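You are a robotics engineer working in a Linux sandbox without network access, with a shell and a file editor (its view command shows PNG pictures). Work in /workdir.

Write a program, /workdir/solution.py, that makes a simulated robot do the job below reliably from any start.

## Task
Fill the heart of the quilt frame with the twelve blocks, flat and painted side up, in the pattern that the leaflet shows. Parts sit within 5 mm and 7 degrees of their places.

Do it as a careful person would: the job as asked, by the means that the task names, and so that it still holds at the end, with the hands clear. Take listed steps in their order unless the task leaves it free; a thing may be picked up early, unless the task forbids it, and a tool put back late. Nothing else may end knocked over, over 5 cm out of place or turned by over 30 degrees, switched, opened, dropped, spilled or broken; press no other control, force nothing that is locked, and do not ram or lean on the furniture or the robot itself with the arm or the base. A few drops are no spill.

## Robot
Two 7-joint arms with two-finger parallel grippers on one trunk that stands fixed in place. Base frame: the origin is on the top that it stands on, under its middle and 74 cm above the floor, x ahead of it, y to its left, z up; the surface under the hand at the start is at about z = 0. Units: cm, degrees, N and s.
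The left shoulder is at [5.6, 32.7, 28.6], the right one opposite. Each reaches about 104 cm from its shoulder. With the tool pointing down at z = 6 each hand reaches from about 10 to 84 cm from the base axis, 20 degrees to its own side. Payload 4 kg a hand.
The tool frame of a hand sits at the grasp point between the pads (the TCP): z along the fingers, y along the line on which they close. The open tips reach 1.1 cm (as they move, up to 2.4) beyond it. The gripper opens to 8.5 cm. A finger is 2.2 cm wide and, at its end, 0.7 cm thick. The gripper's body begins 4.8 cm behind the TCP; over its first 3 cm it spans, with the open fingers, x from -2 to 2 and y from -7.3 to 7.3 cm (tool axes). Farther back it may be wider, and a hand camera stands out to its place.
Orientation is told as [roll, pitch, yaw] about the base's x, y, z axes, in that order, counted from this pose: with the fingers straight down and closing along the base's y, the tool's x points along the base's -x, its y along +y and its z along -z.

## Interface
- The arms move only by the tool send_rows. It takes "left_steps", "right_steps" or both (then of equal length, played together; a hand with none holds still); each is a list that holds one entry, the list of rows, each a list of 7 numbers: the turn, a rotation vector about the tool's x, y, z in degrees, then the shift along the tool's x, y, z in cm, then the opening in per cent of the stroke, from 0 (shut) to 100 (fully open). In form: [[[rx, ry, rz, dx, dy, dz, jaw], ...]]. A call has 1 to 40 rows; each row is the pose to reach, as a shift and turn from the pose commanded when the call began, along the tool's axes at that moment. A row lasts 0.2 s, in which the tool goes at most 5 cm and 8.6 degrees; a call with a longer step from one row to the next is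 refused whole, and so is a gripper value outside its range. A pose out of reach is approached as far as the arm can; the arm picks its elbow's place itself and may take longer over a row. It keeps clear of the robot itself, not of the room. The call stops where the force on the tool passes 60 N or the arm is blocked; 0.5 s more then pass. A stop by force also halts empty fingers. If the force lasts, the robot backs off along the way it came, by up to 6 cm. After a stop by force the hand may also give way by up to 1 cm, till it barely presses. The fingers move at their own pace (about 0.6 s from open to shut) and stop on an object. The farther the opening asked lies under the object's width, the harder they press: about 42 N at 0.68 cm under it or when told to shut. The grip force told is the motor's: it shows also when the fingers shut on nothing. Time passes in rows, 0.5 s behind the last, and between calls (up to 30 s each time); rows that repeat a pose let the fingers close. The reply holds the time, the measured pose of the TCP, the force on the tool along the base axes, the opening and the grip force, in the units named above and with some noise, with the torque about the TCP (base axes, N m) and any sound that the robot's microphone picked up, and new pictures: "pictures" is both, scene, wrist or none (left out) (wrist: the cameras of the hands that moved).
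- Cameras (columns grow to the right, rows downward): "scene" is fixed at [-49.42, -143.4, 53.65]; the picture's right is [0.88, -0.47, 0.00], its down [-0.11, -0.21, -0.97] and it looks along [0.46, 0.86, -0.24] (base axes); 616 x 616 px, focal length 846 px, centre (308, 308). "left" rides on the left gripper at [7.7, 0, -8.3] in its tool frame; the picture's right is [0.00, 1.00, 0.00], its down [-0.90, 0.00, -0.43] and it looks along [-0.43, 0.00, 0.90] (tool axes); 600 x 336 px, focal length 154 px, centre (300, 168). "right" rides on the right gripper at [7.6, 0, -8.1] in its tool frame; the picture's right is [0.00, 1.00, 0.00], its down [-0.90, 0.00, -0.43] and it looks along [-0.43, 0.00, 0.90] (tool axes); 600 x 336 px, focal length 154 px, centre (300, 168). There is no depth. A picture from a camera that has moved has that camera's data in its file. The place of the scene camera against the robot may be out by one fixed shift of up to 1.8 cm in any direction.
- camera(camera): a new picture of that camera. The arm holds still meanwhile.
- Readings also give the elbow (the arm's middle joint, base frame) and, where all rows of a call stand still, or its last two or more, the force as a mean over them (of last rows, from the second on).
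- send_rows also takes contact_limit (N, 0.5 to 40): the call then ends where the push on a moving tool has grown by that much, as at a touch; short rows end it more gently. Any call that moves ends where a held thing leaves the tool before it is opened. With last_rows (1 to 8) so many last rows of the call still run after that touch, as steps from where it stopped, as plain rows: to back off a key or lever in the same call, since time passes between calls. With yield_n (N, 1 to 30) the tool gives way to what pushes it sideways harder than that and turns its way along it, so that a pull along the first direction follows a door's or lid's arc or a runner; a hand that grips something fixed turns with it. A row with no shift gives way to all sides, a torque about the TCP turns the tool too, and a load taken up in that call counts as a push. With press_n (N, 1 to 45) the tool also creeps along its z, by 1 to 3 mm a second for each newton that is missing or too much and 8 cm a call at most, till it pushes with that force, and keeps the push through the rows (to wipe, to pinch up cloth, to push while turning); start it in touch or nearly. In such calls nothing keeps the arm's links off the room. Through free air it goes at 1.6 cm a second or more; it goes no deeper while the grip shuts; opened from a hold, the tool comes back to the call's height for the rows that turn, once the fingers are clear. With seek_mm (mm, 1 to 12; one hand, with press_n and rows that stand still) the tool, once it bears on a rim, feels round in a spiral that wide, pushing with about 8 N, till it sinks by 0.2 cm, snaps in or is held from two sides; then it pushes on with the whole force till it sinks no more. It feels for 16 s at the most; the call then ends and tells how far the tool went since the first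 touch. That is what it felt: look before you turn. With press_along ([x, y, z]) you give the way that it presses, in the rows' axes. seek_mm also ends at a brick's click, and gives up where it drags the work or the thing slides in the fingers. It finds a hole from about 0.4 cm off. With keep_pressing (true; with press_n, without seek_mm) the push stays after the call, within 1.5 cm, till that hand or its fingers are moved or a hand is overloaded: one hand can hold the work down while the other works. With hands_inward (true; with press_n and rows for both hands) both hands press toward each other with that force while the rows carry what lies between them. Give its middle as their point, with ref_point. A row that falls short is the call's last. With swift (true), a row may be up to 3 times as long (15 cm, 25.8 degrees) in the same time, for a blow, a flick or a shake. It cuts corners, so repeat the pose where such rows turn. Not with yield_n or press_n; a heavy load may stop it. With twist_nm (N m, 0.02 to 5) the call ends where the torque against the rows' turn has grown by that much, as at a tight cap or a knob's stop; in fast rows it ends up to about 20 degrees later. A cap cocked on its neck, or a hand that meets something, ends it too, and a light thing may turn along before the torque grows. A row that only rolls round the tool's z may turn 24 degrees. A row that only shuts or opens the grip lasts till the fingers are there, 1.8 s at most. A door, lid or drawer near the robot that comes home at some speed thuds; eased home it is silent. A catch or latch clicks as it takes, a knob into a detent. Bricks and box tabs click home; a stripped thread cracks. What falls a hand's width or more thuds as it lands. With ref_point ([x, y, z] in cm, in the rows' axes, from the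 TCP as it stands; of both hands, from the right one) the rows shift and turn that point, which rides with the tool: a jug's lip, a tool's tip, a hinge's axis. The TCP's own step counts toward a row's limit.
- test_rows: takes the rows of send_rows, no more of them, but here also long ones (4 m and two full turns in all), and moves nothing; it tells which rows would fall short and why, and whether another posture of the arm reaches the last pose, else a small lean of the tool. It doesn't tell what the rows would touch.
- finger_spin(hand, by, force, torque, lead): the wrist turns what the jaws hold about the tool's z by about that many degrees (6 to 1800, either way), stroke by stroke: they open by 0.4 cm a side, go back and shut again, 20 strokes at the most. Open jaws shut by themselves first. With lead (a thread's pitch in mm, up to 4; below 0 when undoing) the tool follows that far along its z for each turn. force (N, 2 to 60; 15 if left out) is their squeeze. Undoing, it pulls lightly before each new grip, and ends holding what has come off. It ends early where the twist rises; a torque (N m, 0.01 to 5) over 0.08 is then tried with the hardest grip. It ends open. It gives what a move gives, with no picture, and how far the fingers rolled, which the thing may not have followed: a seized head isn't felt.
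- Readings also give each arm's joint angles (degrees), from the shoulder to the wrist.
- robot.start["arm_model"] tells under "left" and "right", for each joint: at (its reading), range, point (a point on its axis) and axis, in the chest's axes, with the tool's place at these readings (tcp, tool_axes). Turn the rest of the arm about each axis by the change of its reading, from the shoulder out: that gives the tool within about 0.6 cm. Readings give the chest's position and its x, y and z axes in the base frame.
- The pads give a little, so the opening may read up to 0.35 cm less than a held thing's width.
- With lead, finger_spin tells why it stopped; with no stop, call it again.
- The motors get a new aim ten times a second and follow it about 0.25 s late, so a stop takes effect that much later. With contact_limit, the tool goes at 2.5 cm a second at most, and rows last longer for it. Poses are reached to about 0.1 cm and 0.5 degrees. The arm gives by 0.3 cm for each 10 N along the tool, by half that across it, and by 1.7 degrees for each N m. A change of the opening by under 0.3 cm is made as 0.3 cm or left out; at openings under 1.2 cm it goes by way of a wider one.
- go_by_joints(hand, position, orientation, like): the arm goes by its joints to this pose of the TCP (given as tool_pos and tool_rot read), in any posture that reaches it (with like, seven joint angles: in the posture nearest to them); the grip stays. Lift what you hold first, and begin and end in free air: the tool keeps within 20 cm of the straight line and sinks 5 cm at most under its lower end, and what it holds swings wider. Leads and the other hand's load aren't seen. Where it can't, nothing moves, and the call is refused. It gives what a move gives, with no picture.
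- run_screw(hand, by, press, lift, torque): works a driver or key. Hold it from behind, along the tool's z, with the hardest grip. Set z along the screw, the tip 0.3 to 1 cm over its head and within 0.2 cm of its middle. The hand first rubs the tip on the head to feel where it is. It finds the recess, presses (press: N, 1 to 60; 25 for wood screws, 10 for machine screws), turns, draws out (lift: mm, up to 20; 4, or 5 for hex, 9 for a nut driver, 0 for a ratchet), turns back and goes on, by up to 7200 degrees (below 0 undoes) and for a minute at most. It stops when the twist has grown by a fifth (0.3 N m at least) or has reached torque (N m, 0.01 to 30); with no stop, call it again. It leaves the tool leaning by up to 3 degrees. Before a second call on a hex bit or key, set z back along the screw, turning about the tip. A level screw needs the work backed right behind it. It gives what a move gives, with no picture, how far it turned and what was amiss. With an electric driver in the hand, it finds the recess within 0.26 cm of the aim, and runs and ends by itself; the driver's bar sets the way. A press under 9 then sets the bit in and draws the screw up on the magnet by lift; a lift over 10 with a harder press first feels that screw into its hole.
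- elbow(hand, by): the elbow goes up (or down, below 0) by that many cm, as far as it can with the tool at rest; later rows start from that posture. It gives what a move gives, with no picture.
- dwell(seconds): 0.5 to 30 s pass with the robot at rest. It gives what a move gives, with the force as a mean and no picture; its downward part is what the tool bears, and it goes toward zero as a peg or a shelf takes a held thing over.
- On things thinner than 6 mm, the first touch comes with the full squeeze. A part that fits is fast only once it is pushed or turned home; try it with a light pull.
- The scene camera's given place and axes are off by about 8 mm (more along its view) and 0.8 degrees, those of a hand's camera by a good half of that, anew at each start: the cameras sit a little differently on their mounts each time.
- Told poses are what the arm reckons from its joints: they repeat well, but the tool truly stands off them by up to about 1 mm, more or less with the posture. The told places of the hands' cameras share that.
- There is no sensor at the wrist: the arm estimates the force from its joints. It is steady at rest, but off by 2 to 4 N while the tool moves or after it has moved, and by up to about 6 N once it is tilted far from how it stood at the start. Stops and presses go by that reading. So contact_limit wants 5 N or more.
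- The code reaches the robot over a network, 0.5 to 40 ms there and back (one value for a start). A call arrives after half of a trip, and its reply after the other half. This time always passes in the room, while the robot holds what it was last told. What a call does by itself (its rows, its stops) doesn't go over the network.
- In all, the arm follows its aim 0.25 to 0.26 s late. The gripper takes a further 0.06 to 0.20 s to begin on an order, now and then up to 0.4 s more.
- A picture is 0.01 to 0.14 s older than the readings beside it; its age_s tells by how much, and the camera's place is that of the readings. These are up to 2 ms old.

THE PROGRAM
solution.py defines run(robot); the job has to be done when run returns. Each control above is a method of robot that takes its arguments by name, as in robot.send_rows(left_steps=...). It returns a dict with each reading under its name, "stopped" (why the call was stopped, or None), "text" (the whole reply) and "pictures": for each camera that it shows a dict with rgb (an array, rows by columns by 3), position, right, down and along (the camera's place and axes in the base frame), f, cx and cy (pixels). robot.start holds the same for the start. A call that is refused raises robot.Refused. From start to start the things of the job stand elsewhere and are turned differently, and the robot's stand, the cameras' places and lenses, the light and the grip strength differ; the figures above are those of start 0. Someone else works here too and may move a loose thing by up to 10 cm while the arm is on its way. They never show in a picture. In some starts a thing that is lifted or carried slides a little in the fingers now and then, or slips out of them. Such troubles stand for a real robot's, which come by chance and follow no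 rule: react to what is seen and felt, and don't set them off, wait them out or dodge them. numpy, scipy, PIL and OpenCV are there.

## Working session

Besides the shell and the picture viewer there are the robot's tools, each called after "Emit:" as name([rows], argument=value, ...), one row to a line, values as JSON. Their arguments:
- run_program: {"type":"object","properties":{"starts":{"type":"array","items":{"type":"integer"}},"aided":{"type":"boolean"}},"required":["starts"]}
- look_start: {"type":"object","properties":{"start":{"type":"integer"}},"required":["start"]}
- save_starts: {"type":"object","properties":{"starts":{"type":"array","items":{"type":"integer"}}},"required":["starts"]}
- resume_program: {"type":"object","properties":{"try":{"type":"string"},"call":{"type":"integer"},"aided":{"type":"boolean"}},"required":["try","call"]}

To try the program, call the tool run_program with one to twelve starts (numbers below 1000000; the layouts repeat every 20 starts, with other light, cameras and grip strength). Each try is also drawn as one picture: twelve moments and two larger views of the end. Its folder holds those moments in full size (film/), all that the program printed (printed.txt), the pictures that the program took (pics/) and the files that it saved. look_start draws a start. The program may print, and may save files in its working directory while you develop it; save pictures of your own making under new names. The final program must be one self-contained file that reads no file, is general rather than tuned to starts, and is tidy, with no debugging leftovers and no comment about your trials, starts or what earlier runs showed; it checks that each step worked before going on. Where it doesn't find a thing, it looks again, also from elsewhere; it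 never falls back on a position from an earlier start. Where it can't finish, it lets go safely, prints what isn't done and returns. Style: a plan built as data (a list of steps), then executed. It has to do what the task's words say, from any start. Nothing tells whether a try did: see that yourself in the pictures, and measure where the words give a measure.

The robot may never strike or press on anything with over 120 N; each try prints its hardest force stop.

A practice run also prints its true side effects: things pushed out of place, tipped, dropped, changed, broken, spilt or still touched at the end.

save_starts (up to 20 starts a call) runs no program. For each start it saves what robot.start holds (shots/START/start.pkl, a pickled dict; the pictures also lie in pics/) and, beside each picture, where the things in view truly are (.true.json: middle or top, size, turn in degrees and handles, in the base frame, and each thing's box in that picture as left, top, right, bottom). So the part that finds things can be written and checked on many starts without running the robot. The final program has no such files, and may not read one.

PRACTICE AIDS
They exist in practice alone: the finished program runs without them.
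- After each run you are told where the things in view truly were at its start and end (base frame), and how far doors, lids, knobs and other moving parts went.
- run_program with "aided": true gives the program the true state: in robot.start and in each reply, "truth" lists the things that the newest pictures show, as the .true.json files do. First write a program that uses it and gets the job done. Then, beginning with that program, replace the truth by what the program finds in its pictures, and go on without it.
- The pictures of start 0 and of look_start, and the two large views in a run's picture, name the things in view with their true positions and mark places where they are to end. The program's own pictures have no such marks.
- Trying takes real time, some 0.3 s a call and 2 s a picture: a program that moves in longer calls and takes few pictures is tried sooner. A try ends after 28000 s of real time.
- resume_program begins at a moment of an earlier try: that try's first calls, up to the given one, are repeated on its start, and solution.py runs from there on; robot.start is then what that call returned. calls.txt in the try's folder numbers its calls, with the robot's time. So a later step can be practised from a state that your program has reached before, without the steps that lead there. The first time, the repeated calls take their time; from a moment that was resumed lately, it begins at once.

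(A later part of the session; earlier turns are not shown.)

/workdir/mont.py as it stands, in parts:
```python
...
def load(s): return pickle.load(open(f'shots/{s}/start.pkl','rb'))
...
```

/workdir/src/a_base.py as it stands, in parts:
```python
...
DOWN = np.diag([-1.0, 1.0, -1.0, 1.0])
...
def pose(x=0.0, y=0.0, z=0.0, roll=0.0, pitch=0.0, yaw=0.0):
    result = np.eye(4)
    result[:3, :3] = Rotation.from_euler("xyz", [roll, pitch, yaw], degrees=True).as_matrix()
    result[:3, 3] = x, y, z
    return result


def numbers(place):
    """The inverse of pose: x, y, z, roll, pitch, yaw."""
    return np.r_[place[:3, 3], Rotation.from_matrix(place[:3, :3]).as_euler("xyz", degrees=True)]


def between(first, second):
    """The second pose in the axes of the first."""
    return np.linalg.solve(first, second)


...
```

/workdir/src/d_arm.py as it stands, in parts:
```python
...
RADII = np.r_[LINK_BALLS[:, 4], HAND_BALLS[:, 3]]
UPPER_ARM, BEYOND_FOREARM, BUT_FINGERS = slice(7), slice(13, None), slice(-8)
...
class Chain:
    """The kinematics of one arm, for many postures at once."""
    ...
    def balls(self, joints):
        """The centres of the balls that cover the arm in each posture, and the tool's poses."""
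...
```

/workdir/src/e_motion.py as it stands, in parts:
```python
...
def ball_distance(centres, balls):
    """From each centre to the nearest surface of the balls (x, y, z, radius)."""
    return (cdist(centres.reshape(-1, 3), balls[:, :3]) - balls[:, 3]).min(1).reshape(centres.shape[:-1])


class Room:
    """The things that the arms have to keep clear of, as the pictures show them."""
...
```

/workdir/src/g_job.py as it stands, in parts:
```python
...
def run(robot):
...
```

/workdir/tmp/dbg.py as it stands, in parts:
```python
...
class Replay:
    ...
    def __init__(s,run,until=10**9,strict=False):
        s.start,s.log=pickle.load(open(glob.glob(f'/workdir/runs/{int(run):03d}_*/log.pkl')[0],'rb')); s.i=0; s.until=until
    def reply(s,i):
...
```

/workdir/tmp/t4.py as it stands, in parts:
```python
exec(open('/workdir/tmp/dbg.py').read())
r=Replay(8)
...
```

```bash
cd /workdir && grep -v -e "laid" -e "frame \[" -e POSTURE -e room -e calibrated runs/009_start3/trace.txt | cut -c1-200 | head -80; sed -n 15,40p runs/009_start3/calls.txt | cut -c1-200
```

```text
[15] pick pink long wedge right tilt 0 cost 56 [ 23.  28.   0. 116.   0.  36.  53.] [  54.   33.   -0.  105.    0.   42. -109.]
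[19] block pink long wedge [ 41.33 -18.11  75.38] off [-0.01  0.03  0.  ] agree 0.97
[24] gripped 3.32 [ 0.03  0.01  0.01 -0.2   0.    0.28]
[27] load [-0.06 -0.02  0.09  0.02 -0.02 -0.33] doubt [0.01 0.01 0.02 0.2  0.24 0.09] agree 0.92 75
[31] insert right pink long wedge gap 0.30 bite 0.65 height 0.04 miss [ 0.06  0.07  0.03  0.    0.18 -0.01] then [ 0.03 -0.13 -0.02  0.1   0.18 -0.01] None
[35] pick pink long wedge right tilt 0 cost 59 [ 58.  60.  -0.  48.   0.  73. -63.] [ 57.  40.  -0.  92.   0.  49. -22.]
[39] block pink long wedge [ 40.84  23.64 176.23] off [-0.24  0.    0.38] agree 0.99
[44] gripped 3.32 [-0.14  0.06 -0.01  0.    0.3   0.13]
[47] load [ 0.19  0.04  0.1   0.05  0.01 -0.1 ] doubt [0.01 0.01 0.02 0.2  0.24 0.08] agree 1.00 72
[50] insert left pink long wedge gap 0.22 bite 0.64 height 0.04 miss [ 0.03 -0.02 -0.01  0.13 -0.06  0.17] then [ 0.03 -0.02 -0.03  0.03 -0.06  0.17] None
[54] pick red square right tilt 0 cost 68 [  81.   44.   -0.   81.    0.   54. -124.] [  54.   37.   -0.   98.    0.   46. -109.]
[58] block red square [14.79 21.26 47.11] off [ 0.09 -0.04 -0.11] agree 0.00
[63] gripped 3.32 [-0.05  0.06 -0.04 -0.1   0.3   0.31]
[66] load [ 0.01  0.2  -0.07 -0.23  0.02 -0.5 ] doubt [0.3  0.03 0.04 0.19 0.48 0.67] agree 1.00 25
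[70] insert middle red square gap 0.31 bite 0.44 height 0.54 miss [-0.06  0.   -0.06  0.02  0.01  0.23] then [ 0.01  0.02  0.08 -0.08  0.01 -0.27] None
[74] pick white square right tilt 0 cost 62 [ 22.  26.  33. 125. -25.  35. -77.] [  50.   36.   -0.  100.    0.   45. -105.]
[77] block white square [ 39.75 -34.58 -15.97] off [-0.03 -0.04 -0.08] agree 0.00
[82] gripped 3.32 [ 0.02 -0.01 -0.07  0.1   0.    0.13]
[85] load [-0.01  0.06  0.05  0.08 -0.08  0.75] doubt [0.3  0.03 0.04 0.19 0.48 0.72] agree 0.85 26
[89] insert right white square gap 0.30 bite 0.53 height 0.63 miss [ 0.02 -0.04 -0.08  0.11 -0.12  0.15] then [-0.01 -0.01  0.06 -0.09  0.58  0.15] None
[93] pick white square left tilt 42 cost 480 [-145.  -52. -117.  131.  -17.   54. -115.] [-107.  -51. -139.  101.  -22.   83. -156.]
[97] block white square [ 17.    42.73 -21.68] off [ 0.07 -0.05 -0.28] agree 0.00
[102] gripped 3.32 [0.05 0.02 0.03 0.52 0.1  0.09]
[110] pick white square right tilt 0 cost 49 [ 72.  36.  -0.  99.   0.  45. -27.] [ 53.  40.  -0.  91.   0.  49. -18.]
[114] block white square [ 20.53  11.98 135.94] off [-0.14 -0.14  0.89] agree 0.00
[119] gripped 3.32 [-0.01 -0.07 -0.01  0.2   0.    0.04]
[120] NOT DONE lay the left white square block the white square block has left the fingers []
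[120] pick red square left tilt 0 cost 79 [ -89.  -52. -142.   73.  -33.   65. -107.] [-111.  -40. -132.  106.  -38.   51. -128.]
[121] STOPPED send_rows stopped in row 1 (right hand): the held thing left the tool; the commanded pose is now the measured one
[124] block red square [ 21.06 -22.76  55.82] off [-0.08  0.14 -0.85] agree 0.00
[129] gripped 3.32 [-0.01 -0.01  0.03 -0.   -0.4   0.02]
[132] load [ 0.02  0.   -0.05  0.01 -0.74  0.38] doubt [0.03 0.1  0.04 0.2  0.36 0.63] agree 1.00 24
[136] insert middle red square gap 0.30 bite 0.55 height 0.65 miss [-0.03 -0.04 -0.01  0.38 -0.27  0.37] then [-0.02 -0.02 -0.   -0.13 -0.08 -0.13] None
[140] pick teal wide slant left tilt 0 cost 57 [-103.  -44. -159.   85.  -18.   55.  -46.] [-120.  -37. -155.  102.  -20.   46.  -60.]
[143] block teal wide slant [ 27.06 -15.93 175.35] off [-0.07 -0.04 -0.17] agree 0.98
[148] gripped 3.32 [-0.01  0.01  0.03 -0.1   0.2   0.15]
[151] load [-0.1   0.01  0.05 -0.01 -0.38  0.12] doubt [0.02 0.01 0.04 0.2  0.38 0.14] agree 0.96 51
[155] insert right teal wide slant gap 0.15 bite 0.64 height 0.74 miss [ 0.09 -0.03  0.08 -0.21  0.24 -0.43] then [-0.05 -0.01 -0.06  0.09 -0.36  0.07] None
[159] pick teal wide slant left tilt 10 cost 95 [-152.  -34. -122.  127.  -55.   36.   48.] [-129.  -29. -149.  121.  -39.   31.   64.]
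[162] block teal wide slant [41.77 40.61 22.03] off [-0.27  0.05  0.87] agree 0.00
[167] gripped 3.32 [ 0.08  0.07 -0.    0.2   0.    0.03]
[171] load [ 0.13 -0.08  0.02  0.04  0.2  -0.29] doubt [0.02 0.01 0.04 0.2  0.42 0.17] agree 0.90 51
[175] insert left teal wide slant gap 0.17 bite 0.56 height 0.66 miss [-0.03  0.01 -0.04  0.11  0.2   0.09] then [ 0.06 -0.01  0.04  0.11  0.1   0.09] None
[179] pick red short wedge right tilt 0 cost 90 [ 71.  60.  -0.  46.   0.  73. -16.] [ 42.  34.  -0. 103.   0.  43.  -7.]
[182] REFUSED go_by_joints it found no way there; nothing moved
[182] NOT DONE lay the right red short wedge block the right arm refuses the way: it found no way there; nothing moved []
[182] pick red short wedge right tilt 0 cost 76 [ 24.  36.  25. 103. -20.  45. -30.] [  51.   47.   -0.   76.    0.   57. -106.]
[185] block red short wedge [ 51.01 -27.35 -41.4 ] off [ 0.19  0.1  -0.16] agree 1.00
[190] gripped 3.32 [-0.03 -0.06  0.06 -0.2   0.3   0.2 ]
[192] STOPPED go_by_joints stopped (right hand): the held thing left the tool; the commanded pose is now the measured one
[192] NOT DONE lay the left red short wedge block stopped (right hand): the held thing left the tool; the commanded pose is now the measured one [('right', array([ 51.28, -24.68,  10.66]))]
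[196] pick pink slim slant left tilt 0 cost 72 [  1.  24.  -0. 124.   0.  32.  93.] [42. 37. -0. 98.  0. 46. 57.]
[197] NOT DONE lay the right pink slim slant block the left arm finds no free way []
[197] pick pink slim slant left tilt 0 cost 96 [ -94.  -61. -146.   50.  -30.   76.  -43.] [-118.  -41. -133.  104.  -38.   52.  -78.]
[201] NOT THERE pink slim slant [ 22.2 -30.6]
[201] pick pink slim slant left tilt -10 cost 121 [ -95.  -62. -146.   50.  -37.   83.  -41.] [-127.  -38. -156.   99.   -7.   50.   71.]
[204] block pink slim slant [ 17.36 -28.85 163.  ] off [ 0.46 -0.03 -0.51] agree 0.92
[209] gripped 2.31 [-0.    0.03  0.06  0.02 -0.    0.09]
[212] load [-0.03  0.03  0.02  0.02 -0.2   0.03] doubt [0.04 0.03 0.05 0.2  0.45 0.51] agree 0.93 27
[215] insert left pink slim slant gap 0.05 bite 0.62 height 0.72 miss [ 0.   -0.01  0.   -0.06 -0.07 -0.23] then [ 0.04 -0.07 -0.07 -0.06 -0.07 -0.23] None
15 34.2 s camera
16 38.4 s send_rows
17 41.7 s go_by_joints
18 47.2 s go_by_joints
19 47.3 s camera
20 48.5 s send_rows
21 49.8 s send_rows
22 50.5 s send_rows
23 51.3 s send_rows
24 53.0 s send_rows
25 54.4 s send_rows
26 63.1 s go_by_joints
27 63.1 s camera
28 64.3 s send_rows
29 65.2 s send_rows
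30 66.0 s send_rows
31 69.3 s send_rows
32 70.8 s send_rows
33 72.4 s send_rows
34 73.7 s send_rows
35 73.8 s camera
36 75.7 s send_rows
37 78.0 s go_by_joints
38 81.2 s go_by_joints
39 81.3 s camera
40 82.5 s send_rows
```

```bash
cd /workdir && python3 - <<'E'
import re
s=open('tmp/dbg.py').read()
s=s.replace("glob.glob(f'/workdir/runs/{int(run):03d}_*/log.pkl')[0]","glob.glob(f'/workdir/runs/{int(run):03d}_*/log.pkl' if isinstance(run,int) else f'/workdir/runs/{run[0]:03d}_start{run[1]}/log.pkl')[0]")
open('tmp/dbg.py','w').write(s)
E
cat > tmp/hyst.py <<'E'
exec(open('/workdir/tmp/dbg.py').read())
r=Replay((9,4))
ch={s:Chain(r.start['arm_model'][s],np.array(r.start['chest position'])) for s in('left','right')}
cmd={};prev={}
for i,(n,k,rep) in enumerate(r.log[:92]):
    if isinstance(rep,str) or n=='camera': continue
    side=k.get('hand') or ('left' if 'left_steps' in k else 'right')
    tool=pose(*rep[side+'_tool_pos'],*rep[side+'_tool_rot'])@DOWN
    q=np.array(rep[side+'_joint angles'])
    if n=='go_by_joints': cmd[side]=pose(*k['position'],*k['orientation'])@DOWN; mv=''
    else:
        row=np.array(k[side+'_steps'][0][-1]); m=pose(*row[3:6]); m[:3,:3]=Rotation.from_rotvec(row[:3],degrees=True).as_matrix(); mv=row[[3,4,5,0,1,2]]
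        if side not in cmd: continue
        cmd[side]=cmd[side]@m
    print(i,side[0],n[:4],'t%.1f'%rep['time'],'err',numbers(between(cmd[side],tool)),'dq',(q-prev.get(side,q)).round(1),mv)
    prev[side]=q
E
python3 tmp/hyst.py | cut -c1-190
```

```text
0 r go_b t2.4 err [ 0.05 -0.   -0.01  0.2  -0.1   0.  ] dq [0. 0. 0. 0. 0. 0. 0.] 
2 r go_b t8.9 err [ 0.   -0.03  0.03  0.2  -0.1  -0.2 ] dq [  22.7    7.7    7.4   -2.6    1.5   -5.5 -106.1] 
4 r go_b t12.8 err [-0.03 -0.02  0.03  0.    0.1   0.1 ] dq [  0.6  -2.5  26.5  -0.5 -15.7  -1.5 -58.3] 
6 r go_b t15.6 err [-0.05  0.01  0.02 -0.1   0.   -0.02] dq [-11.4  -0.6   2.    8.3  -1.2  -7.5   0.1] 
7 l go_b t18.4 err [-0.   -0.05  0.03 -0.    0.2  -0.3 ] dq [0. 0. 0. 0. 0. 0. 0.] 
9 l go_b t24.6 err [ 0.   -0.03  0.02  0.3   0.2  -0.1 ] dq [-29.7  -7.7 -22.4  -4.   -2.1  -6.8  98.9] 
11 l go_b t29.1 err [-0.03 -0.01 -0.01  0.2   0.1  -0.1 ] dq [31.8  3.6  6.6  7.  -0.4 -2.7 66.3] 
13 l send t33.1 err [-0.02 -0.02 -0.    0.2   0.1  -0.1 ] dq [0. 0. 0. 0. 0. 0. 0.] [0. 0. 0. 0. 0. 0.]
14 r go_b t34.9 err [ 0.03 -0.01 -0.    0.1   0.   -0.07] dq [-16.2 -15.2   0.1  -3.3  -0.1  18.3   0.3] 
15 l go_b t37.9 err [ 0.01  0.01 -0.01  0.2  -0.1  -0.07] dq [-51.5  -7.6  -9.8   4.1  -7.7 -11.2   1.5] 
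17 l send t39.3 err [-0.01  0.    0.05 -0.16  0.03 -0.14] dq [-5.4 -5.7 -6.1  2.8 -8.7 -8.   8.3] [-0.08  0.05  4.58 -0.14 -0.03  0.07]
18 l send t40.6 err [ 0.01  0.02  0.04 -0.06  0.23 -0.18] dq [ 2.2 -2.6  2.8  0.1 -5.6 -0.3  5. ] [ 0.14 -0.06  1.12  0.3  -0.    0.04]
19 l send t42.4 err [ 0.01  0.02  0.02 -0.06  0.23 -0.18] dq [ 0.   0.  -0.1  0.1  0.   0.   0. ] [0. 0. 0. 0. 0. 0.]
20 l send t43.7 err [-0.03 -0.02 -0.01 -0.06  0.23 -0.18] dq [ 7.8  6.7 10.1 -3.   9.2 10.1 -8. ] [ 0.02 -0.01 -5.75 -0.   -0.   -0.  ]
21 l go_b t45.3 err [-0.03  0.07  0.01 -0.1  -0.1   0.14] dq [ 19.5  -4.7 -13.6 -14.9   8.6   5.    6.2] 
23 l send t46.5 err [-0.08  0.03  0.02 -0.1  -0.09  0.28] dq [-0.8 -1.1 -0.5  0.5 -1.3 -2.   1.3] [ 0.24 -0.32  1.07  0.09  0.39 -0.34]
24 l send t47.3 err [-0.01 -0.   -0.06 -0.07 -0.16 -0.01] dq [-0.1 -0.2  0.2 -0.2 -0.1  0.2 -0.3] [ 0.09 -0.09  0.03 -0.02  0.07 -0.2 ]
25 l send t48.0 err [-0.04 -0.03  0.02 -0.05 -0.13  0.19] dq [-0.1  0.  -0.2  0.3 -0.1 -0.4  0.6] [-0.06  0.03  0.08 -0.02  0.07  0.3 ]
26 l send t51.1 err [ 0.05 -0.02 -0.01 -0.03 -0.1  -0.  ] dq [-1.4 -2.  -2.   0.7 -1.  -3.   0.4] [ 0.01  0.03  1.93 -0.02 -0.03 -0.2 ]
27 l send t52.5 err [-0.07 -0.05 -0.04 -0.01 -0.07 -0.1 ] dq [ 0.5  0.3  0.1  0.6 -0.2 -0.3 -0.1] [-0.2   0.3   0.03 -0.02 -0.03  0.2 ]
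28 l send t54.0 err [-0.07 -0.05 -0.04 -0.01 -0.07 -0.1 ] dq [ 0.   0.  -0.1  0.   0.   0.   0. ] [0. 0. 0. 0. 0. 0.]
29 l send t55.3 err [-0.03  0.01 -0.05 -0.01 -0.07 -0.1 ] dq [ 2.3  3.4  3.2 -1.8  2.4  5.3 -2.1] [ 0.02 -0.   -3.4   0.   -0.   -0.  ]
31 l send t57.2 err [-0.01  0.01 -0.04 -0.01 -0.07 -0.1 ] dq [ 0.  -0.1 -0.1  0.   0.   0.   0. ] [0. 0. 0. 0. 0. 0.]
32 r go_b t60.3 err [ 0.02  0.04  0.01 -0.2  -0.1  -0.15] dq [-49.6  10.    1.7 -14.4  -0.6   4.6   0.8] 
33 l go_b t64.4 err [-0.    0.04  0.04  0.   -0.2  -0.3 ] dq [  9.8 -35.3   3.6 -78.6  -7.4  41.9  -6.5] 
35 l send t65.7 err [ 0.   -0.01  0.04 -0.11 -0.2   0.05] dq [ 1.  -2.3  0.5  4.  -1.4 -5.5  1.9] [-0.08  0.06  4.55  0.01  0.1   0.15]
36 l send t67.0 err [ 0.07  0.02 -0.04  0.19  0.1  -0.13] dq [ 0.5 -0.4  0.3  1.4 -0.4 -1.9 -0.1] [ 0.01 -0.03  1.16  0.1   0.1  -0.32]
37 l send t67.7 err [-0.06 -0.01  0.05  0.09 -0.1   0.2 ] dq [-0.3 -0.3 -0.2 -0.4  0.   0.5  0.6] [-0.07 -0.03  0.08 -0.3  -0.3   0.18]
38 l send t68.5 err [-0.02 -0.03 -0.03 -0.01 -0.3   0.02] dq [-0.2 -0.3  0.1 -1.  -0.1  0.7 -0.9] [ 0.13  0.03 -0.09  0.1   0.2  -0.32]
39 l send t70.2 err [-0.02 -0.02 -0.03 -0.01 -0.3   0.02] dq [0.  0.1 0.  0.  0.  0.  0. ] [0. 0. 0. 0. 0. 0.]
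40 l send t71.7 err [ 0.02 -0.05 -0.04 -0.01 -0.1  -0.08] dq [-0.6  3.2  1.4 -3.6  0.   6.3 -1. ] [-0.02  0.01 -5.75 -0.    0.    0.  ]
41 l go_b t76.3 err [-0.04 -0.02  0.05 -0.1   0.    0.21] dq [-14.   38.2  -0.9  86.7   6.1 -45.5 -70.7] 
43 l send t77.6 err [ 0.05 -0.01  0.08 -0.02 -0.01  0.09] dq [-1.1 -1.4 -0.9  0.2 -1.3 -1.3  1.9] [0.18 0.1  1.   0.02 0.01 0.62]
44 l send t78.3 err [ 0.07  0.03 -0.03  0.12 -0.12 -0.  ] dq [ 0.1  0.2  0.1  0.   0.1  0.1 -0.1] [-0.01 -0.05 -0.02 -0.13  0.11  0.1 ]
45 l send t79.0 err [ 0.05 -0.03  0.01  0.25 -0.23 -0.1 ] dq [-0.1 -0.1 -0.1  0.3 -0.2 -0.3  0.2] [-0.01 -0.05  0.11 -0.13  0.11  0.1 ]
46 l send t82.4 err [ 0.01  0.   -0.04 -0.01 -0.24 -0.2 ] dq [-1.9 -2.  -2.6  1.2 -2.2 -3.8  1.9] [ 0.02  0.07  1.97 -0.13  0.11  0.1 ]
47 l send t83.5 err [ 0.05  0.06 -0.1  -0.18 -0.05  0.01] dq [ 0.6  0.1  0.3  0.2  0.  -0.1 -0.4] [-0.2  -0.18  0.05  0.27  0.01 -0.4 ]
48 l send t85.2 err [ 0.05  0.05 -0.01 -0.18 -0.05  0.01] dq [ 0.  -0.1  0.   0.1 -0.1 -0.1  0.1] [0. 0. 0. 0. 0. 0.]
49 l send t86.6 err [-0.01 -0.03 -0.03 -0.18 -0.05  0.11] dq [ 2.7  4.   3.2 -1.7  4.4  5.4 -3.9] [ 0.02  0.02 -3.4   0.   -0.   -0.  ]
51 r send t88.9 err [-0.01  0.01  0.   -0.2  -0.   -0.15] dq [0.1 0.  0.1 0.1 0.1 0.  0. ] [0. 0. 0. 0. 0. 0.]
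52 l go_b t91.3 err [ 0.02 -0.01 -0.07 -0.2  -0.3  -0.14] dq [-13.6   6.4  36.6  16.3  -7.7   4.1   3. ] 
53 r go_b t93.9 err [-0.01 -0.04  0.07 -0.2  -0.    0.31] dq [ 37.1  12.3  -0.9  13.   -0.3 -25.4 -24.7] 
55 r send t95.1 err [ 0.02 -0.03  0.   -0.28 -0.01  0.09] dq [-0.2  4.7 -0.1  2.2 -0.3 -6.9  1. ] [ 0.09  0.1   4.51  0.18 -0.09 -0.27]
56 r send t96.6 err [-0.05  0.04  0.06 -0.38 -0.01 -0.13] dq [ 0.   1.4  0.1  0.7 -0.2 -2.1  0.1] [-0.02  0.12  1.24  0.1   0.1   0.22]
57 r send t97.3 err [-0.   -0.02 -0.01  0.02 -0.01 -0.05] dq [-0.2 -0.3 -0.1  0.3 -0.1 -0.5  0. ] [ 0.07 -0.06 -0.06  0.1  -0.    0.22]
58 r send t98.0 err [-0.03  0.04 -0.02  0.32 -0.01  0.03] dq [ 0.1  0.1  0.1  0.1  0.  -0.1 -0.1] [-0.04  0.06  0.07 -0.4  -0.   -0.08]
59 r send t99.8 err [-0.04  0.02 -0.03  0.02  0.29  0.03] dq [ 0.6  0.   0.4 -0.2  0.2  0.4 -0.5] [0. 0. 0. 0. 0. 0.]
60 r send t101.1 err [ 0.01 -0.06 -0.01 -0.18 -0.01  0.03] dq [-0.1 -6.1  0.3 -2.7 -0.1  9.1  0.4] [ 0.03  0.   -5.75 -0.    0.   -0.  ]
61 r go_b t104.1 err [-0.02  0.03  0.02  0.1  -0.1  -0.01] dq [ 49.2   6.2  -2.6 -13.1   1.9   6.6 -30.4] 
63 r send t105.3 err [-0.03 -0.01 -0.02  0.11  0.11  0.12] dq [ 0.4  1.3  0.5 -0.4  0.2 -0.8 -0.7] [ 0.17 -0.34  0.98 -0.01  0.29  0.37]
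64 r send t106.0 err [0.05 0.01 0.07 0.14 0.19 0.24] dq [-0.1 -0.1  0.   0.6  0.  -0.5  0.1] [-0.    0.19  0.08 -0.03 -0.08 -0.13]
65 r send t106.8 err [-0.02 -0.01 -0.02  0.06 -0.23 -0.23] dq [-0.4 -0.1 -0.4 -0.4 -0.3  0.4  0.7] [-0.08 -0.02 -0.09 -0.03 -0.08 -0.13]
66 r send t109.5 err [ 0.05 -0.    0.07  0.09 -0.15 -0.1 ] dq [ 0.5  1.4  0.5  0.9  0.2 -2.3 -0.7] [0.08 0.01 1.5  0.07 0.42 0.47]
67 r send t111.0 err [ 0.03 -0.05 -0.05  0.12 -0.07  0.03] dq [ 0.5 -0.4  0.1  0.3  0.   0.  -0.4] [-0.33  0.25 -0.08 -0.03 -0.08 -0.13]
68 r send t112.6 err [ 0.03 -0.05 -0.05  0.12 -0.07  0.03] dq [0. 0. 0. 0. 0. 0. 0.] [0. 0. 0. 0. 0. 0.]
69 r send t113.7 err [ 0.05  0.01 -0.05  0.22 -0.07  0.03] dq [ 0.  -2.4  0.1 -1.  -0.1  3.5  0.1] [ 0.02 -0.   -2.65  0.   -0.   -0.  ]
71 r send t116.0 err [ 0.06  0.01 -0.01  0.12 -0.07  0.03] dq [0. 0. 0. 0. 0. 0. 0.] [0. 0. 0. 0. 0. 0.]
72 r go_b t118.3 err [ 0.01  0.05 -0.01  0.1  -0.1   0.08] dq [-13.7 -15.7   0.5  33.5  -1.2 -17.7  24.4] 
74 r send t119.5 err [-0.01  0.    0.04  0.09 -0.07 -0.11] dq [-0.2  6.7 -0.2  2.3 -0.1 -8.9  1.1] [ 0.05  0.09  4.57 -0.08 -0.03 -0.82]
75 r send t120.8 err [-0.04  0.05  0.    0.09 -0.17 -0.29] dq [ 0.   1.6  0.   0.7 -0.1 -2.4  0.1] [-0.04  0.18  1.14  0.    0.1   0.28]
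76 r send t121.5 err [ 0.02 -0.04  0.06  0.08 -0.27  0.03] dq [ 0.   0.3  0.1 -0.2 -0.2  0.  -0.2] [ 0.03 -0.05  0.04  0.    0.1   0.18]
77 r send t122.3 err [ 0.03 -0.02 -0.01  0.09 -0.07 -0.16] dq [ 0.5 -0.3  0.3  0.3  0.3 -0.1 -0.1] [-0.07  0.09 -0.06 -0.    0.1  -0.32]
78 r send t124.0 err [ 0.02 -0.02  0.    0.09 -0.07 -0.16] dq [ 0.   0.   0.   0.   0.  -0.1  0. ] [0. 0. 0. 0. 0. 0.]
79 r send t125.3 err [ 0.01 -0.04 -0.07  0.09 -0.07 -0.16] dq [ 0.5 -8.7  0.5 -2.7  0.1 11.5 -0.1] [ 0.02  0.   -5.75  0.    0.    0.  ]
80 r go_b t127.5 err [-0.05  0.03  0.06  0.2   0.1  -0.12] dq [  9.8  16.    0.4 -32.8  -0.6  16.6 -19.1] 
82 r send t128.7 err [ 0.04  0.    0.05  0.14  0.04 -0.13] dq [ 0.7  1.4  0.7 -0.9  0.1 -0.2 -1.3] [-0.07 -0.38  0.95 -0.14  0.66  1.11]
83 r send t129.5 err [ 0.07 -0.01 -0.06  0.02 -0.21 -0.21] dq [ 0.1 -0.2  0.   0.4  0.  -0.2 -0.1] [-0.1   0.15  0.08  0.12  0.25  0.08]
84 r send t130.2 err [-0.02  0.   -0.01  0.09  0.04  0.21] dq [ 0.8  0.   0.5  0.2  0.2 -0.4 -1. ] [-0.03  0.01  0.11  0.12  0.25  0.08]
85 r send t132.5 err [-0.05 -0.02  0.    0.08  0.3   0.12] dq [-0.2  1.4 -0.1  0.5  0.  -1.8  0.6] [ 0.05 -0.01  1.34 -0.07 -0.25 -0.42]
86 r send t133.7 err [-0.08 -0.01 -0.01 -0.04  0.05  0.04] dq [-0.4 -0.3 -0.4  0.5 -0.3 -0.1  0.4] [-0.02  0.28 -0.01  0.02 -0.25  0.08]
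87 r send t135.2 err [-0.08 -0.01 -0.01 -0.04  0.05  0.04] dq [0. 0. 0. 0. 0. 0. 0.] [0. 0. 0. 0. 0. 0.]
88 r send t136.3 err [ 0.    0.03 -0.04  0.06  0.05  0.04] dq [ 0.  -2.6  0.2 -1.1  0.   3.7  0.1] [ 0.03 -0.   -2.76 -0.   -0.    0.  ]
90 l send t138.2 err [-0.03  0.01 -0.05 -0.1  -0.2   0.06] dq [ 0.1 -0.1  0.  -0.1  0.   0.  -0.1] [0. 0. 0. 0. 0. 0.]
91 r go_b t141.2 err [-0.02  0.01 -0.   -0.1  -0.1  -0.07] dq [  0.2 -11.   47.5  26.3 -28.5  -1.8  -0.6] 
```

```bash
cd /workdir && ls shots/3 shots/3/pics && python3 -c "
import json
d=json.load(open('shots/3/pics/000_right.true.json'))
print(type(d))
for t in (d if isinstance(d,list) else d.items()): print(t)
" | cut -c1-300 | head -30; cat tmp/lay.py
```

```text
shots/3:
pics
start.pkl

shots/3/pics:
000_left.json
000_left.png
000_left.true.json
000_right.json
000_right.png
000_right.true.json
000_scene.json
000_scene.png
000_scene.true.json
<class 'dict'>
('time_s', 0.0)
('things', [{'name': 'quilt frame', 'centre': [34.8, 5.6, 1.8], 'size': [24.0, 22.0, 3.5], 'yaw': -100.0, 'tilt': 0, 'foot_top_z': [0.0, 3.5], 'box': [261, 51, 377, 164]}, {'name': 'pink long wedge block', 'centre': [41.2, -18.1, 0.9], 'size': [13.1, 3.3, 1.8], 'yaw': 75.0, 'tilt': 0, 'foot_top_z': 
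import json,pickle,numpy as np
def things(s):
    out={}
    for c in ('scene','left','right'):
        for t in json.load(open(f'shots/{s}/pics/000_{c}.true.json'))['things']:
            out[(t['name'],tuple(t['centre']))]=t
    return list(out.values())
if __name__=='__main__':
  for s in range(20):
    th=things(s); st=pickle.load(open(f'shots/{s}/start.pkl','rb'))
    print(s,len(th),'L',st['left_tool_pos'],st['left_joint angles'],'R',st['right_tool_pos'],st['right_joint angles'])
    print('   ',' '.join(f"{''.join(w[0] for w in t['name'].split()[:3])}({t['centre'][0]:.0f},{t['centre'][1]:.0f},{t['yaw']:.0f})" for t in th))
```

```bash
cd /workdir && cat > tmp/ref.py <<'E'
exec(open('/workdir/tmp/dbg.py').read())
for run in [(9,0),(9,3),(9,4),(8,3)]:
    r=Replay(run)
    ch={s:Chain(r.start['arm_model'][s],np.array(r.start['chest position'])) for s in('left','right')}
    last=r.start
    for i,(n,k,rep) in enumerate(r.log):
        if n=='go_by_joints':
            s=k['hand'];o='left' if s=='right' else 'right'
            q0=np.array(last[s+'_joint angles']);q1=np.array(k['like']);qo=np.array(last[o+'_joint angles'])
            path=np.linspace(q0,q1,30); c,_=ch[s].balls(path)
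            ob=np.r_[ch[o].column,np.c_[ch[o].balls(qo)[0][0],RADII]]
            g=(ball_distance(c,ob)-RADII); gm=ball_distance(c,Room.MAST)-RADII; own=(ball_distance(c[:,BEYOND_FOREARM],ch[s].column)-RADII[BEYOND_FOREARM]).min()
            bad=isinstance(rep,str)
            if bad or g.min()<7: print(run,i,s[0],'REF' if bad else 'ok ','other %.1f end %.1f (ball %d) mast %.1f own %.1f'%(g.min(),g[-1].min(),g.min(0).argmin(),gm.min(),own),'' if not bad else (q0.round(),q1.round(),np.round(k['position']),qo.round(),last[o+'_tool_pos']))
        if not isinstance(rep,str) and n!='camera': last=rep
E
python3 tmp/ref.py | cut -c1-330
```

```text
(9, 0) 36 l ok  other 4.9 end 5.1 (ball 25) mast 20.6 own 16.4 
(9, 0) 37 l ok  other 4.2 end 13.8 (ball 21) mast 9.7 own 10.5 
(9, 0) 38 r ok  other 6.9 end 6.9 (ball 10) mast 21.5 own 31.2 
(9, 0) 46 r ok  other 6.9 end 10.4 (ball 10) mast 21.5 own 37.1 
(9, 0) 77 l ok  other 6.6 end 7.3 (ball 26) mast 8.0 own 10.9 
(9, 0) 78 r ok  other 4.6 end 4.6 (ball 9) mast 24.0 own 35.2 
(9, 0) 79 r REF other -2.0 end -2.0 (ball 10) mast 13.0 own 36.8 (array([ 60.,  37.,  -0.,  96.,   1.,  47., -14.]), array([ 78.,  70.,  -0.,  26.,  -0.,  85., -75.]), array([20., 36.,  9.]), array([-113.,  -37.,  -91.,  102.,  -38.,   80.,   58.]), [41.98, 24.06, 25.0])
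(9, 0) 81 l ok  other 4.7 end 5.5 (ball 7) mast 21.2 own 27.4 
(9, 0) 82 r ok  other 5.2 end 6.0 (ball 26) mast 20.8 own 36.8 
(9, 0) 83 r ok  other 0.7 end 0.7 (ball 11) mast 13.0 own 40.0 
(9, 0) 86 r ok  other 0.5 end 7.5 (ball 11) mast 12.7 own 36.1 
(9, 0) 88 l ok  other 4.0 end 4.0 (ball 20) mast 10.8 own 27.9 
(9, 0) 90 r ok  other 5.0 end 5.4 (ball 3) mast 25.2 own 14.7 
(9, 0) 91 r REF other -4.4 end -4.4 (ball 7) mast -4.8 own 27.7 (array([-34.,  45.,  76., 113., -49.,  64., -51.]), array([-86., -70., 117.,  27.,  57.,  97., -29.]), array([-14.,  33.,  17.]), array([ -98.,  -63., -142.,   51.,  -54.,   80.,  -74.]), [17.69, -33.76, 9.63])
(9, 0) 92 r ok  other 5.1 end 5.1 (ball 0) mast 25.2 own 18.1 
(9, 0) 93 r REF other -4.4 end -4.4 (ball 8) mast -4.9 own 28.3 (array([ 49., -64.,  88., 113.,  65.,  82., -40.]), array([-87., -76.,  87.,  27.,  86., 104., -32.]), array([-14.,  33.,  17.]), array([ -98.,  -63., -142.,   51.,  -54.,   80.,  -74.]), [17.69, -33.76, 9.61])
(9, 0) 94 l ok  other 3.9 end 24.9 (ball 20) mast 10.1 own 55.1 
(9, 0) 95 r REF other 5.9 end 7.7 (ball 32) mast 2.2 own 28.3 (array([ 49., -64.,  88., 113.,  65.,  82., -40.]), array([102.,  68., -95.,  27.,  84., 111., -41.]), array([-20.,  27.,  26.]), array([-116.,  -66., -102.,   15.,  -72.,  111.,  -74.]), [41.98, -23.94, 25.02])
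(9, 0) 96 l REF other 11.6 end 31.1 (ball 32) mast 18.6 own 46.2 (array([-116.,  -66., -102.,   15.,  -72.,  111.,  -74.]), array([-162.,  -70.,   96.,   74.,   70.,   90.,  -74.]), array([ 42., -12.,  13.]), array([ 49., -64.,  88., 113.,  65.,  82., -40.]), [12.01, -72.02, 13.01])
(9, 0) 101 l REF other 3.4 end 4.7 (ball 27) mast 2.4 own 34.0 (array([ -70.,  -29., -132.,   88.,  -22.,   74.,  -81.]), array([ -67.,  -37., -156.,   79.,  -15.,   68.,  -87.]), array([ -5., -19.,  19.]), array([ 49., -64.,  87., 113.,  65.,  83., -39.]), [12.0, -72.02, 13.01])
(9, 0) 106 l ok  other 4.1 end 4.9 (ball 20) mast 7.2 own 34.0 
(9, 0) 107 l ok  other 4.0 end 4.0 (ball 20) mast 10.8 own 49.6 
(9, 0) 109 l REF other 4.0 end 31.2 (ball 20) mast 10.4 own 46.9 (array([ -98.,  -63., -144.,   50.,  -53.,   79.,  -75.]), array([-162.,  -70.,   96.,   74.,   70.,   90.,  -75.]), array([ 42., -12.,  13.]), array([ 49., -65.,  87., 113.,  66.,  83.,  26.]), [12.0, -71.99, 12.99])
(9, 0) 110 r ok  other 5.2 end 6.5 (ball 0) mast 25.2 own 18.6 
(9, 0) 111 r REF other -7.4 end -7.4 (ball 8) mast -6.1 own 22.2 (array([ 11.,  14.,  86., 114., -15.,  65.,  12.]), array([-98., -70.,  98.,  50.,  69.,  97.,   4.]), array([-10.,  29.,  17.]), array([ -98.,  -63., -144.,   50.,  -53.,   79.,  -75.]), [17.7, -33.91, 9.54])
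(9, 0) 112 l ok  other 3.9 end 18.9 (ball 20) mast 10.4 own 45.8 
(9, 0) 116 r ok  other 3.3 end 7.6 (ball 25) mast 4.2 own 13.8 
(9, 0) 119 r ok  other 4.4 end 11.4 (ball 25) mast 3.8 own 23.6 
(9, 0) 121 l ok  other 5.2 end 5.2 (ball 27) mast 10.6 own 14.1 
(9, 0) 124 l ok  other 5.2 end 38.1 (ball 27) mast 8.9 own 38.8 
(9, 0) 127 r REF other 0.4 end 0.4 (ball 10) mast 18.2 own 28.3 (array([ 49., -64.,  87., 113.,  65.,  82., -41.]), array([ 71.,  57.,   0.,  56., -19.,  75., -61.]), array([16., 27., 10.]), array([ -47.,  -20., -102.,  139.,  -30.,   41.,  -18.]), [11.95, 11.99, 13.02])
(9, 0) 170 r REF other 0.7 end 0.7 (ball 9) mast 17.8 own 28.3 (array([ 49., -64.,  87., 113.,  65.,  82., -41.]), array([70., 63., -0., 41., -3., 66., 16.]), array([30., 36., 10.]), array([ -47.,  -20., -101.,  139.,  -31.,   41.,   46.]), [11.98, 12.02, 12.99])
(9, 0) 191 r ok  other 2.6 end 2.6 (ball 8) mast 18.4 own 44.8 
(9, 0) 200 r ok  other 2.0 end 2.0 (ball 11) mast 18.3 own 50.5 
(9, 0) 203 r ok  other 2.2 end 5.9 (ball 11) mast 18.8 own 50.5 
(9, 0) 204 r ok  other 3.9 end 3.9 (ball 8) mast 19.6 own 51.3 
(9, 0) 214 l ok  other 3.5 end 8.0 (ball 21) mast 12.5 own 4.9 
(9, 0) 215 r ok  other 6.8 end 13.3 (ball 20) mast 16.7 own 35.8 
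(9, 0) 216 r ok  other 0.4 end 0.4 (ball 13) mast 7.5 own 35.7 
(9, 0) 218 r ok  other 0.4 end 22.4 (ball 13) mast 7.5 own 32.2 
(9, 0) 222 l ok  other 5.2 end 5.6 (ball 28) mast 5.5 own 8.7 
(9, 0) 224 l ok  other 4.0 end 15.0 (ball 27) mast 4.4 own 36.2 
(9, 3) 56 r ok  other 3.1 end 3.1 (ball 14) mast 16.1 own 39.0 
(9, 3) 64 r ok  other 3.0 end 21.3 (ball 14) mast 15.5 own 35.7 
(9, 3) 181 r REF other -0.1 end -0.1 (ball 9) mast 17.6 own 18.0 (array([ 40., -53.,  61., 120.,  45.,  92., -27.]), array([ 71.,  60.,  -0.,  46.,   0.,  73., -16.]), array([27., 30.,  9.]), array([ -47.,  -20., -101.,  139.,  -31.,   41.,   66.]), [11.97, 11.99, 13.0])
(9, 3) 199 l ok  other 5.3 end 5.3 (ball 20) mast 2.8 own 10.8 
(9, 3) 202 l ok  other 3.3 end 3.3 (ball 20) mast 8.1 own 52.1 
(9, 3) 210 l ok  other 3.0 end 38.6 (ball 20) mast 8.2 own 33.0 
(9, 4) 113 r ok  other 4.7 end 4.7 (ball 20) mast 19.5 own 24.4 
(9, 4) 121 r ok  other 4.8 end 23.4 (ball 20) mast 19.4 own 42.4 
(9, 4) 182 l ok  other 6.3 end 6.3 (ball 28) mast 7.6 own 37.9 
(9, 4) 189 l ok  other 6.4 end 42.2 (ball 28) mast 6.6 own 32.1 
(9, 4) 220 r REF other -2.6 end -2.6 (ball 8) mast 15.5 own 18.8 (array([ 38., -50.,  63., 120.,  43.,  89., -65.]), array([74., 68., -0., 30.,  0., 82.,  4.]), array([25., 34.,  9.]), array([-21., -31., -59., 124., -27.,  75.,  55.]), [11.97, 12.0, 25.04])
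```

```bash
cd /workdir && python3 tmp/lay.py | cut -c1-260; python3 -c "
import pickle
st=pickle.load(open('shots/0/start.pkl','rb'));print(st['arm_model']['left']['range'])"
```

```text
0 14 L [42.18, 34.34, 33.96] [-129.5, -44.5, -69.5, 91.4, -42.4, 103.0, -124.5] R [53.51, -9.37, 27.48] [9.4, 35.4, -32.4, 68.3, 18.4, 81.1, 140.4]
    qf(37,3,-88) plw(40,-16,13) plw(34,23,159) tws(52,37,41) tws(26,-19,-70) rsw(37,-24,-27) rsw(30,35,-95) pss(55,-27,-117) pss(33,45,167) rsb(16,27,93) wsb(18,-34,-64) wsb(20,36,-176) rsb(40,-39,79) l(63,6,-90)
1 14 L [34.76, 30.1, 27.61] [-102.3, -28.2, -75.2, 111.3, -27.9, 77.9, -144.7] R [37.44, -3.54, 32.33] [40.6, 16.9, -3.2, 83.3, 1.0, 79.8, 136.1]
    qf(40,3,92) plw(37,-15,17) plw(44,26,6) tws(34,36,3) tws(18,-37,-10) rsw(37,-32,-86) rsw(25,26,-157) pss(24,-16,84) pss(51,35,167) rsb(9,24,176) wsb(30,-24,-135) wsb(58,39,-79) rsb(43,-23,-157) l(63,4,-91)
2 14 L [22.97, 29.82, 25.4] [-80.4, -36.7, -45.5, 128.6, -25.6, 80.0, -134.1] R [37.49, 2.91, 27.81] [47.5, 24.4, -1.7, 80.6, 0.7, 74.9, 130.8]
    qf(25,2,79) plw(42,-25,90) plw(42,24,144) tws(46,42,-112) tws(16,-37,92) rsw(33,-34,171) rsw(26,25,76) pss(32,-19,24) pss(56,34,22) rsb(17,35,112) wsb(49,-19,29) wsb(25,35,-98) rsb(33,-28,-65) l(62,8,-89)
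3 14 L [33.5, 31.5, 29.69] [-112.8, -44.9, -58.9, 110.3, -37.5, 95.5, -120.9] R [37.53, 2.93, 34.54] [48.2, 23.0, -0.7, 70.4, 0.3, 86.6, 131.2]
    qf(35,6,-100) plw(41,-18,75) plw(41,24,176) tws(42,41,22) tws(27,-16,176) rsw(50,-26,-41) rsw(26,29,-125) pss(22,-31,-16) pss(40,32,-93) rsb(15,21,47) wsb(40,-34,74) wsb(17,43,-111) rsb(21,-23,-34) l(62,2,-92)
4 14 L [36.92, 27.39, 31.74] [-105.9, -36.7, -70.0, 101.9, -34.2, 91.9, -141.1] R [45.67, -5.59, 26.08] [21.5, 27.3, -20.6, 81.3, 9.7, 73.1, 137.2]
    qf(39,7,-90) plw(34,-31,104) plw(39,25,3) tws(52,34,175) tws(16,-5,-157) rsw(20,-25,-24) rsw(47,44,91) pss(56,-22,120) pss(25,35,78) rsb(15,25,42) wsb(33,-12,-36) wsb(37,41,141) rsb(51,-32,113) l(63,6,-90)
5 16 L [43.86, 46.32, 35.32] [24.0, 16.8, 59.5, 85.6, -14.5, 85.7, -144.5] R [37.61, 0.32, 33.16] [45.5, 20.5, -1.3, 76.6, 0.5, 82.9, 133.2]
    qf(28,30,-92) plw(37,8,-85) plw(32,49,-174) tws(34,61,96) tws(22,9,-176) rsw(38,-8,12) rsw(5,65,-124) pss(25,-4,-106) pss(43,58,-158) rsb(18,55,-97) wsb(43,0,-81) wsb(24,64,-146) rsb(26,-14,-101) l(57,29,-93) waf(35,-20,8) bah(24,-21,-15)
6 14 L [22.43, 30.29, 27.16] [-80.1, -37.4, -41.8, 126.4, -23.9, 83.7, -132.7] R [37.64, 0.76, 32.16] [46.8, 21.0, 0.3, 77.7, -0.2, 81.2, 133.4]
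    qf(33,10,-86) plw(34,-16,161) plw(44,28,-11) tws(48,38,-75) tws(52,-24,-118) rsw(33,-33,98) rsw(21,28,-91) pss(39,-31,-109) pss(26,43,68) rsb(33,32,-166) wsb(20,-16,179) wsb(37,42,167) rsb(44,-13,-175) l(63,6,-90)
7 16 L [16.74, 66.24, 35.6] [-46.6, 4.9, 28.6, 92.9, -2.4, 82.9, -104.7] R [37.64, 1.4, 32.68] [48.0, 21.6, 1.1, 75.8, -0.4, 82.5, 133.1]
    qf(16,56,-177) plw(54,12,-100) plw(43,57,173) tws(60,79,5) tws(41,13,71) rsw(31,3,-87) rsw(45,41,88) pss(25,25,-11) pss(17,74,50) rsb(34,67,7) wsb(32,23,-85) wsb(32,75,-5) rsb(39,30,104) waf(40,-5,8) bah(29,-6,-15) was(36,-14,0)
8 13 L [36.39, 50.77, 35.7] [-6.7, 5.2, 26.6, 92.3, -2.3, 83.1, -146.5] R [37.17, 5.69, 27.72] [51.4, 27.1, 0.6, 76.5, -0.3, 76.5, 129.3]
    qf(31,14,-98) plw(34,-22,-90) plw(42,32,179) tws(49,52,142) tws(26,-6,-55) rsw(45,-18,-153) rsw(33,42,160) pss(24,-26,-13) pss(18,33,74) rsb(55,35,161) wsb(39,-11,48) wsb(44,42,139) l(61,8,-92)
9 14 L [30.37, 34.49, 29.18] [-90.3, -21.3, -60.8, 114.8, -19.1, 76.7, -144.1] R [37.6, -1.5, 33.87] [44.0, 18.6, -1.1, 78.1, 0.4, 83.3, 134.9]
    qf(38,4,-88) plw(10,-16,50) plw(35,21,-176) tws(30,40,-77) tws(27,-16,-142) rsw(57,-23,-66) rsw(18,31,-136) pss(26,-30,143) pss(59,39,120) rsb(30,29,58) wsb(41,-15,175) wsb(46,34,177) rsb(47,-29,-20) l(61,8,-89)
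10 14 L [28.05, 36.4, 26.41] [-102.0, -29.5, -58.2, 121.4, -25.4, 76.6, -126.1] R [37.58, 1.89, 35.55] [48.1, 21.8, 0.6, 70.3, -0.2, 87.8, 132.5]
    qf(20,10,-87) plw(36,-32,166) plw(2,50,-16) tws(36,47,-117) tws(13,-7,170) rsw(29,-18,106) rsw(2,23,-21) pss(14,-16,120) pss(27,43,-11) rsb(21,27,-86) wsb(7,-22,121) wsb(30,35,160) rsb(46,-20,38) l(44,6,-90)
11 14 L [29.67, 35.13, 34.45] [-94.7, -26.8, -53.5, 107.2, -21.3, 89.5, -135.5] R [37.49, 3.27, 33.15] [52.4, 23.4, 5.6, 72.4, -2.2, 84.4, 133.0]
    qf(36,5,-89) plw(39,-18,89) plw(32,26,157) tws(45,42,-138) tws(18,-7,-164) rsw(53,-25,-92) rsw(28,40,-85) pss(32,-25,97) pss(47,29,-142) rsb(19,28,96) wsb(32,-38,139) wsb(17,40,-109) rsb(29,-18,-96) l(63,6,-90)
12 14 L [33.04, 31.93, 25.24] [-116.4, -50.0, -60.1, 117.3, -41.7, 92.5, -113.8] R [37.56, 2.23, 33.44] [48.8, 22.3, 1.3, 73.4, -0.5, 84.3, 132.5]
    qf(34,7,-86) plw(42,-20,9) plw(42,23,-179) tws(34,38,90) tws(27,-18,21) rsw(33,-27,170) rsw(56,47,17) pss(46,-36,-11) pss(61,35,51) rsb(12,19,137) wsb(18,-31,-81) wsb(25,28,162) rsb(49,-29,-103) l(61,2,-90)
13 14 L [33.57, 31.41, 33.53] [-74.9, -9.8, -65.1, 104.1, -9.0, 80.1, -168.3] R [37.51, -3.44, 28.67] [38.7, 18.3, -6.0, 88.4, 2.0, 73.4, 135.1]
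    qf(36,3,-84) plw(55,-19,-9) plw(42,21,179) tws(17,42,2) tws(14,-12,0) rsw(37,-23,91) rsw(26,28,169) pss(21,-35,-59) pss(32,42,-114) rsb(29,21,-3) wsb(32,-33,-105) wsb(39,29,-60) rsb(44,-17,77) l(62,8,-89)
14 16 L [43.29, 61.58, 30.11] [-22.5, 23.1, 23.2, 79.7, -9.1, 78.9, -134.3] R [37.53, 2.45, 29.92] [50.7, 23.2, 3.8, 78.4, -1.6, 78.4, 133.1]
    qf(36,35,-83) plw(18,10,18) plw(33,55,178) tws(34,68,112) tws(17,27,-167) rsw(43,3,43) rsw(12,65,-51) pss(32,0,-87) pss(46,72,93) rsb(54,66,148) wsb(29,14,117) wsb(22,66,-41) rsb(40,17,66) waf(40,-15,8) bah(29,-16,-15) was(36,-24,0)
15 14 L [42.08, 46.48, 26.64] [16.8, 15.8, 48.1, 100.6, -12.6, 69.1, -145.2] R [37.49, 2.51, 30.43] [47.8, 23.2, -0.6, 77.5, 0.2, 79.2, 131.6]
    qf(34,14,-107) plw(14,-19,123) plw(43,33,178) tws(43,48,-14) tws(38,-8,-158) rsw(38,-19,44) rsw(15,35,142) pss(19,-7,-85) pss(31,47,-173) rsb(29,54,158) wsb(51,-12,158) wsb(38,41,110) rsb(31,-17,-106) l(62,16,-90)
16 14 L [42.12, 34.36, 29.43] [-129.0, -46.4, -72.5, 98.2, -44.1, 96.6, -122.9] R [37.63, 0.39, 34.43] [47.2, 20.3, 1.2, 74.5, -0.4, 85.2, 134.0]
    qf(37,5,-83) plw(47,-21,92) plw(42,36,-95) tws(61,41,-20) tws(17,-27,86) rsw(38,-26,171) rsw(34,40,34) pss(18,-15,135) pss(16,20,-80) rsb(26,22,88) wsb(20,-38,-113) wsb(22,36,173) rsb(54,-26,166) l(62,7,-88)
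17 13 L [48.48, 50.73, 27.19] [10.2, 27.7, 51.6, 86.2, -22.0, 76.7, -136.7] R [37.25, 5.35, 30.38] [50.6, 26.0, -0.1, 73.3, 0.0, 80.6, 129.3]
    qf(33,20,-81) plw(33,-9,-177) plw(35,59,-150) tws(40,44,-77) tws(42,-19,145) rsw(21,-20,108) rsw(26,48,-98) pss(14,12,117) rsb(59,50,57) wsb(48,-6,79) wsb(16,42,-133) rsb(29,-20,23) l(58,20,-90)
18 14 L [36.82, 40.01, 34.32] [-131.3, -39.5, -65.6, 97.7, -35.9, 99.0, -114.7] R [37.35, 4.33, 28.71] [52.1, 25.4, 3.6, 77.3, -1.6, 77.3, 131.5]
    qf(37,5,-99) plw(43,-16,28) plw(42,23,-180) tws(48,42,-10) tws(28,-12,-169) rsw(63,-24,135) rsw(37,43,-112) pss(43,-31,0) pss(30,27,-85) rsb(22,28,-19) wsb(28,-39,32) wsb(42,31,-156) rsb(18,-10,-170) l(62,4,-88)
19 14 L [35.18, 41.38, 35.73] [-133.3, -39.4, -62.1, 97.1, -35.0, 101.6, -110.2] R [37.51, 2.78, 34.82] [47.9, 22.7, -0.8, 70.3, 0.3, 86.9, 131.4]
    qf(32,10,-83) plw(40,-23,-93) plw(34,48,-19) tws(38,33,93) tws(12,-3,-158) rsw(7,-21,120) rsw(3,24,-22) pss(19,-26,-116) pss(28,34,-55) rsb(44,28,15) wsb(17,-19,14) wsb(44,41,-165) rsb(24,-10,-27) l(58,10,-90)
[[-175.0, 175.0], [-126.0, 126.0], [-175.0, 175.0], [2.0, 145.0], [-175.0, 175.0], [-117.0, 117.0], [-175.0, 175.0]]
```

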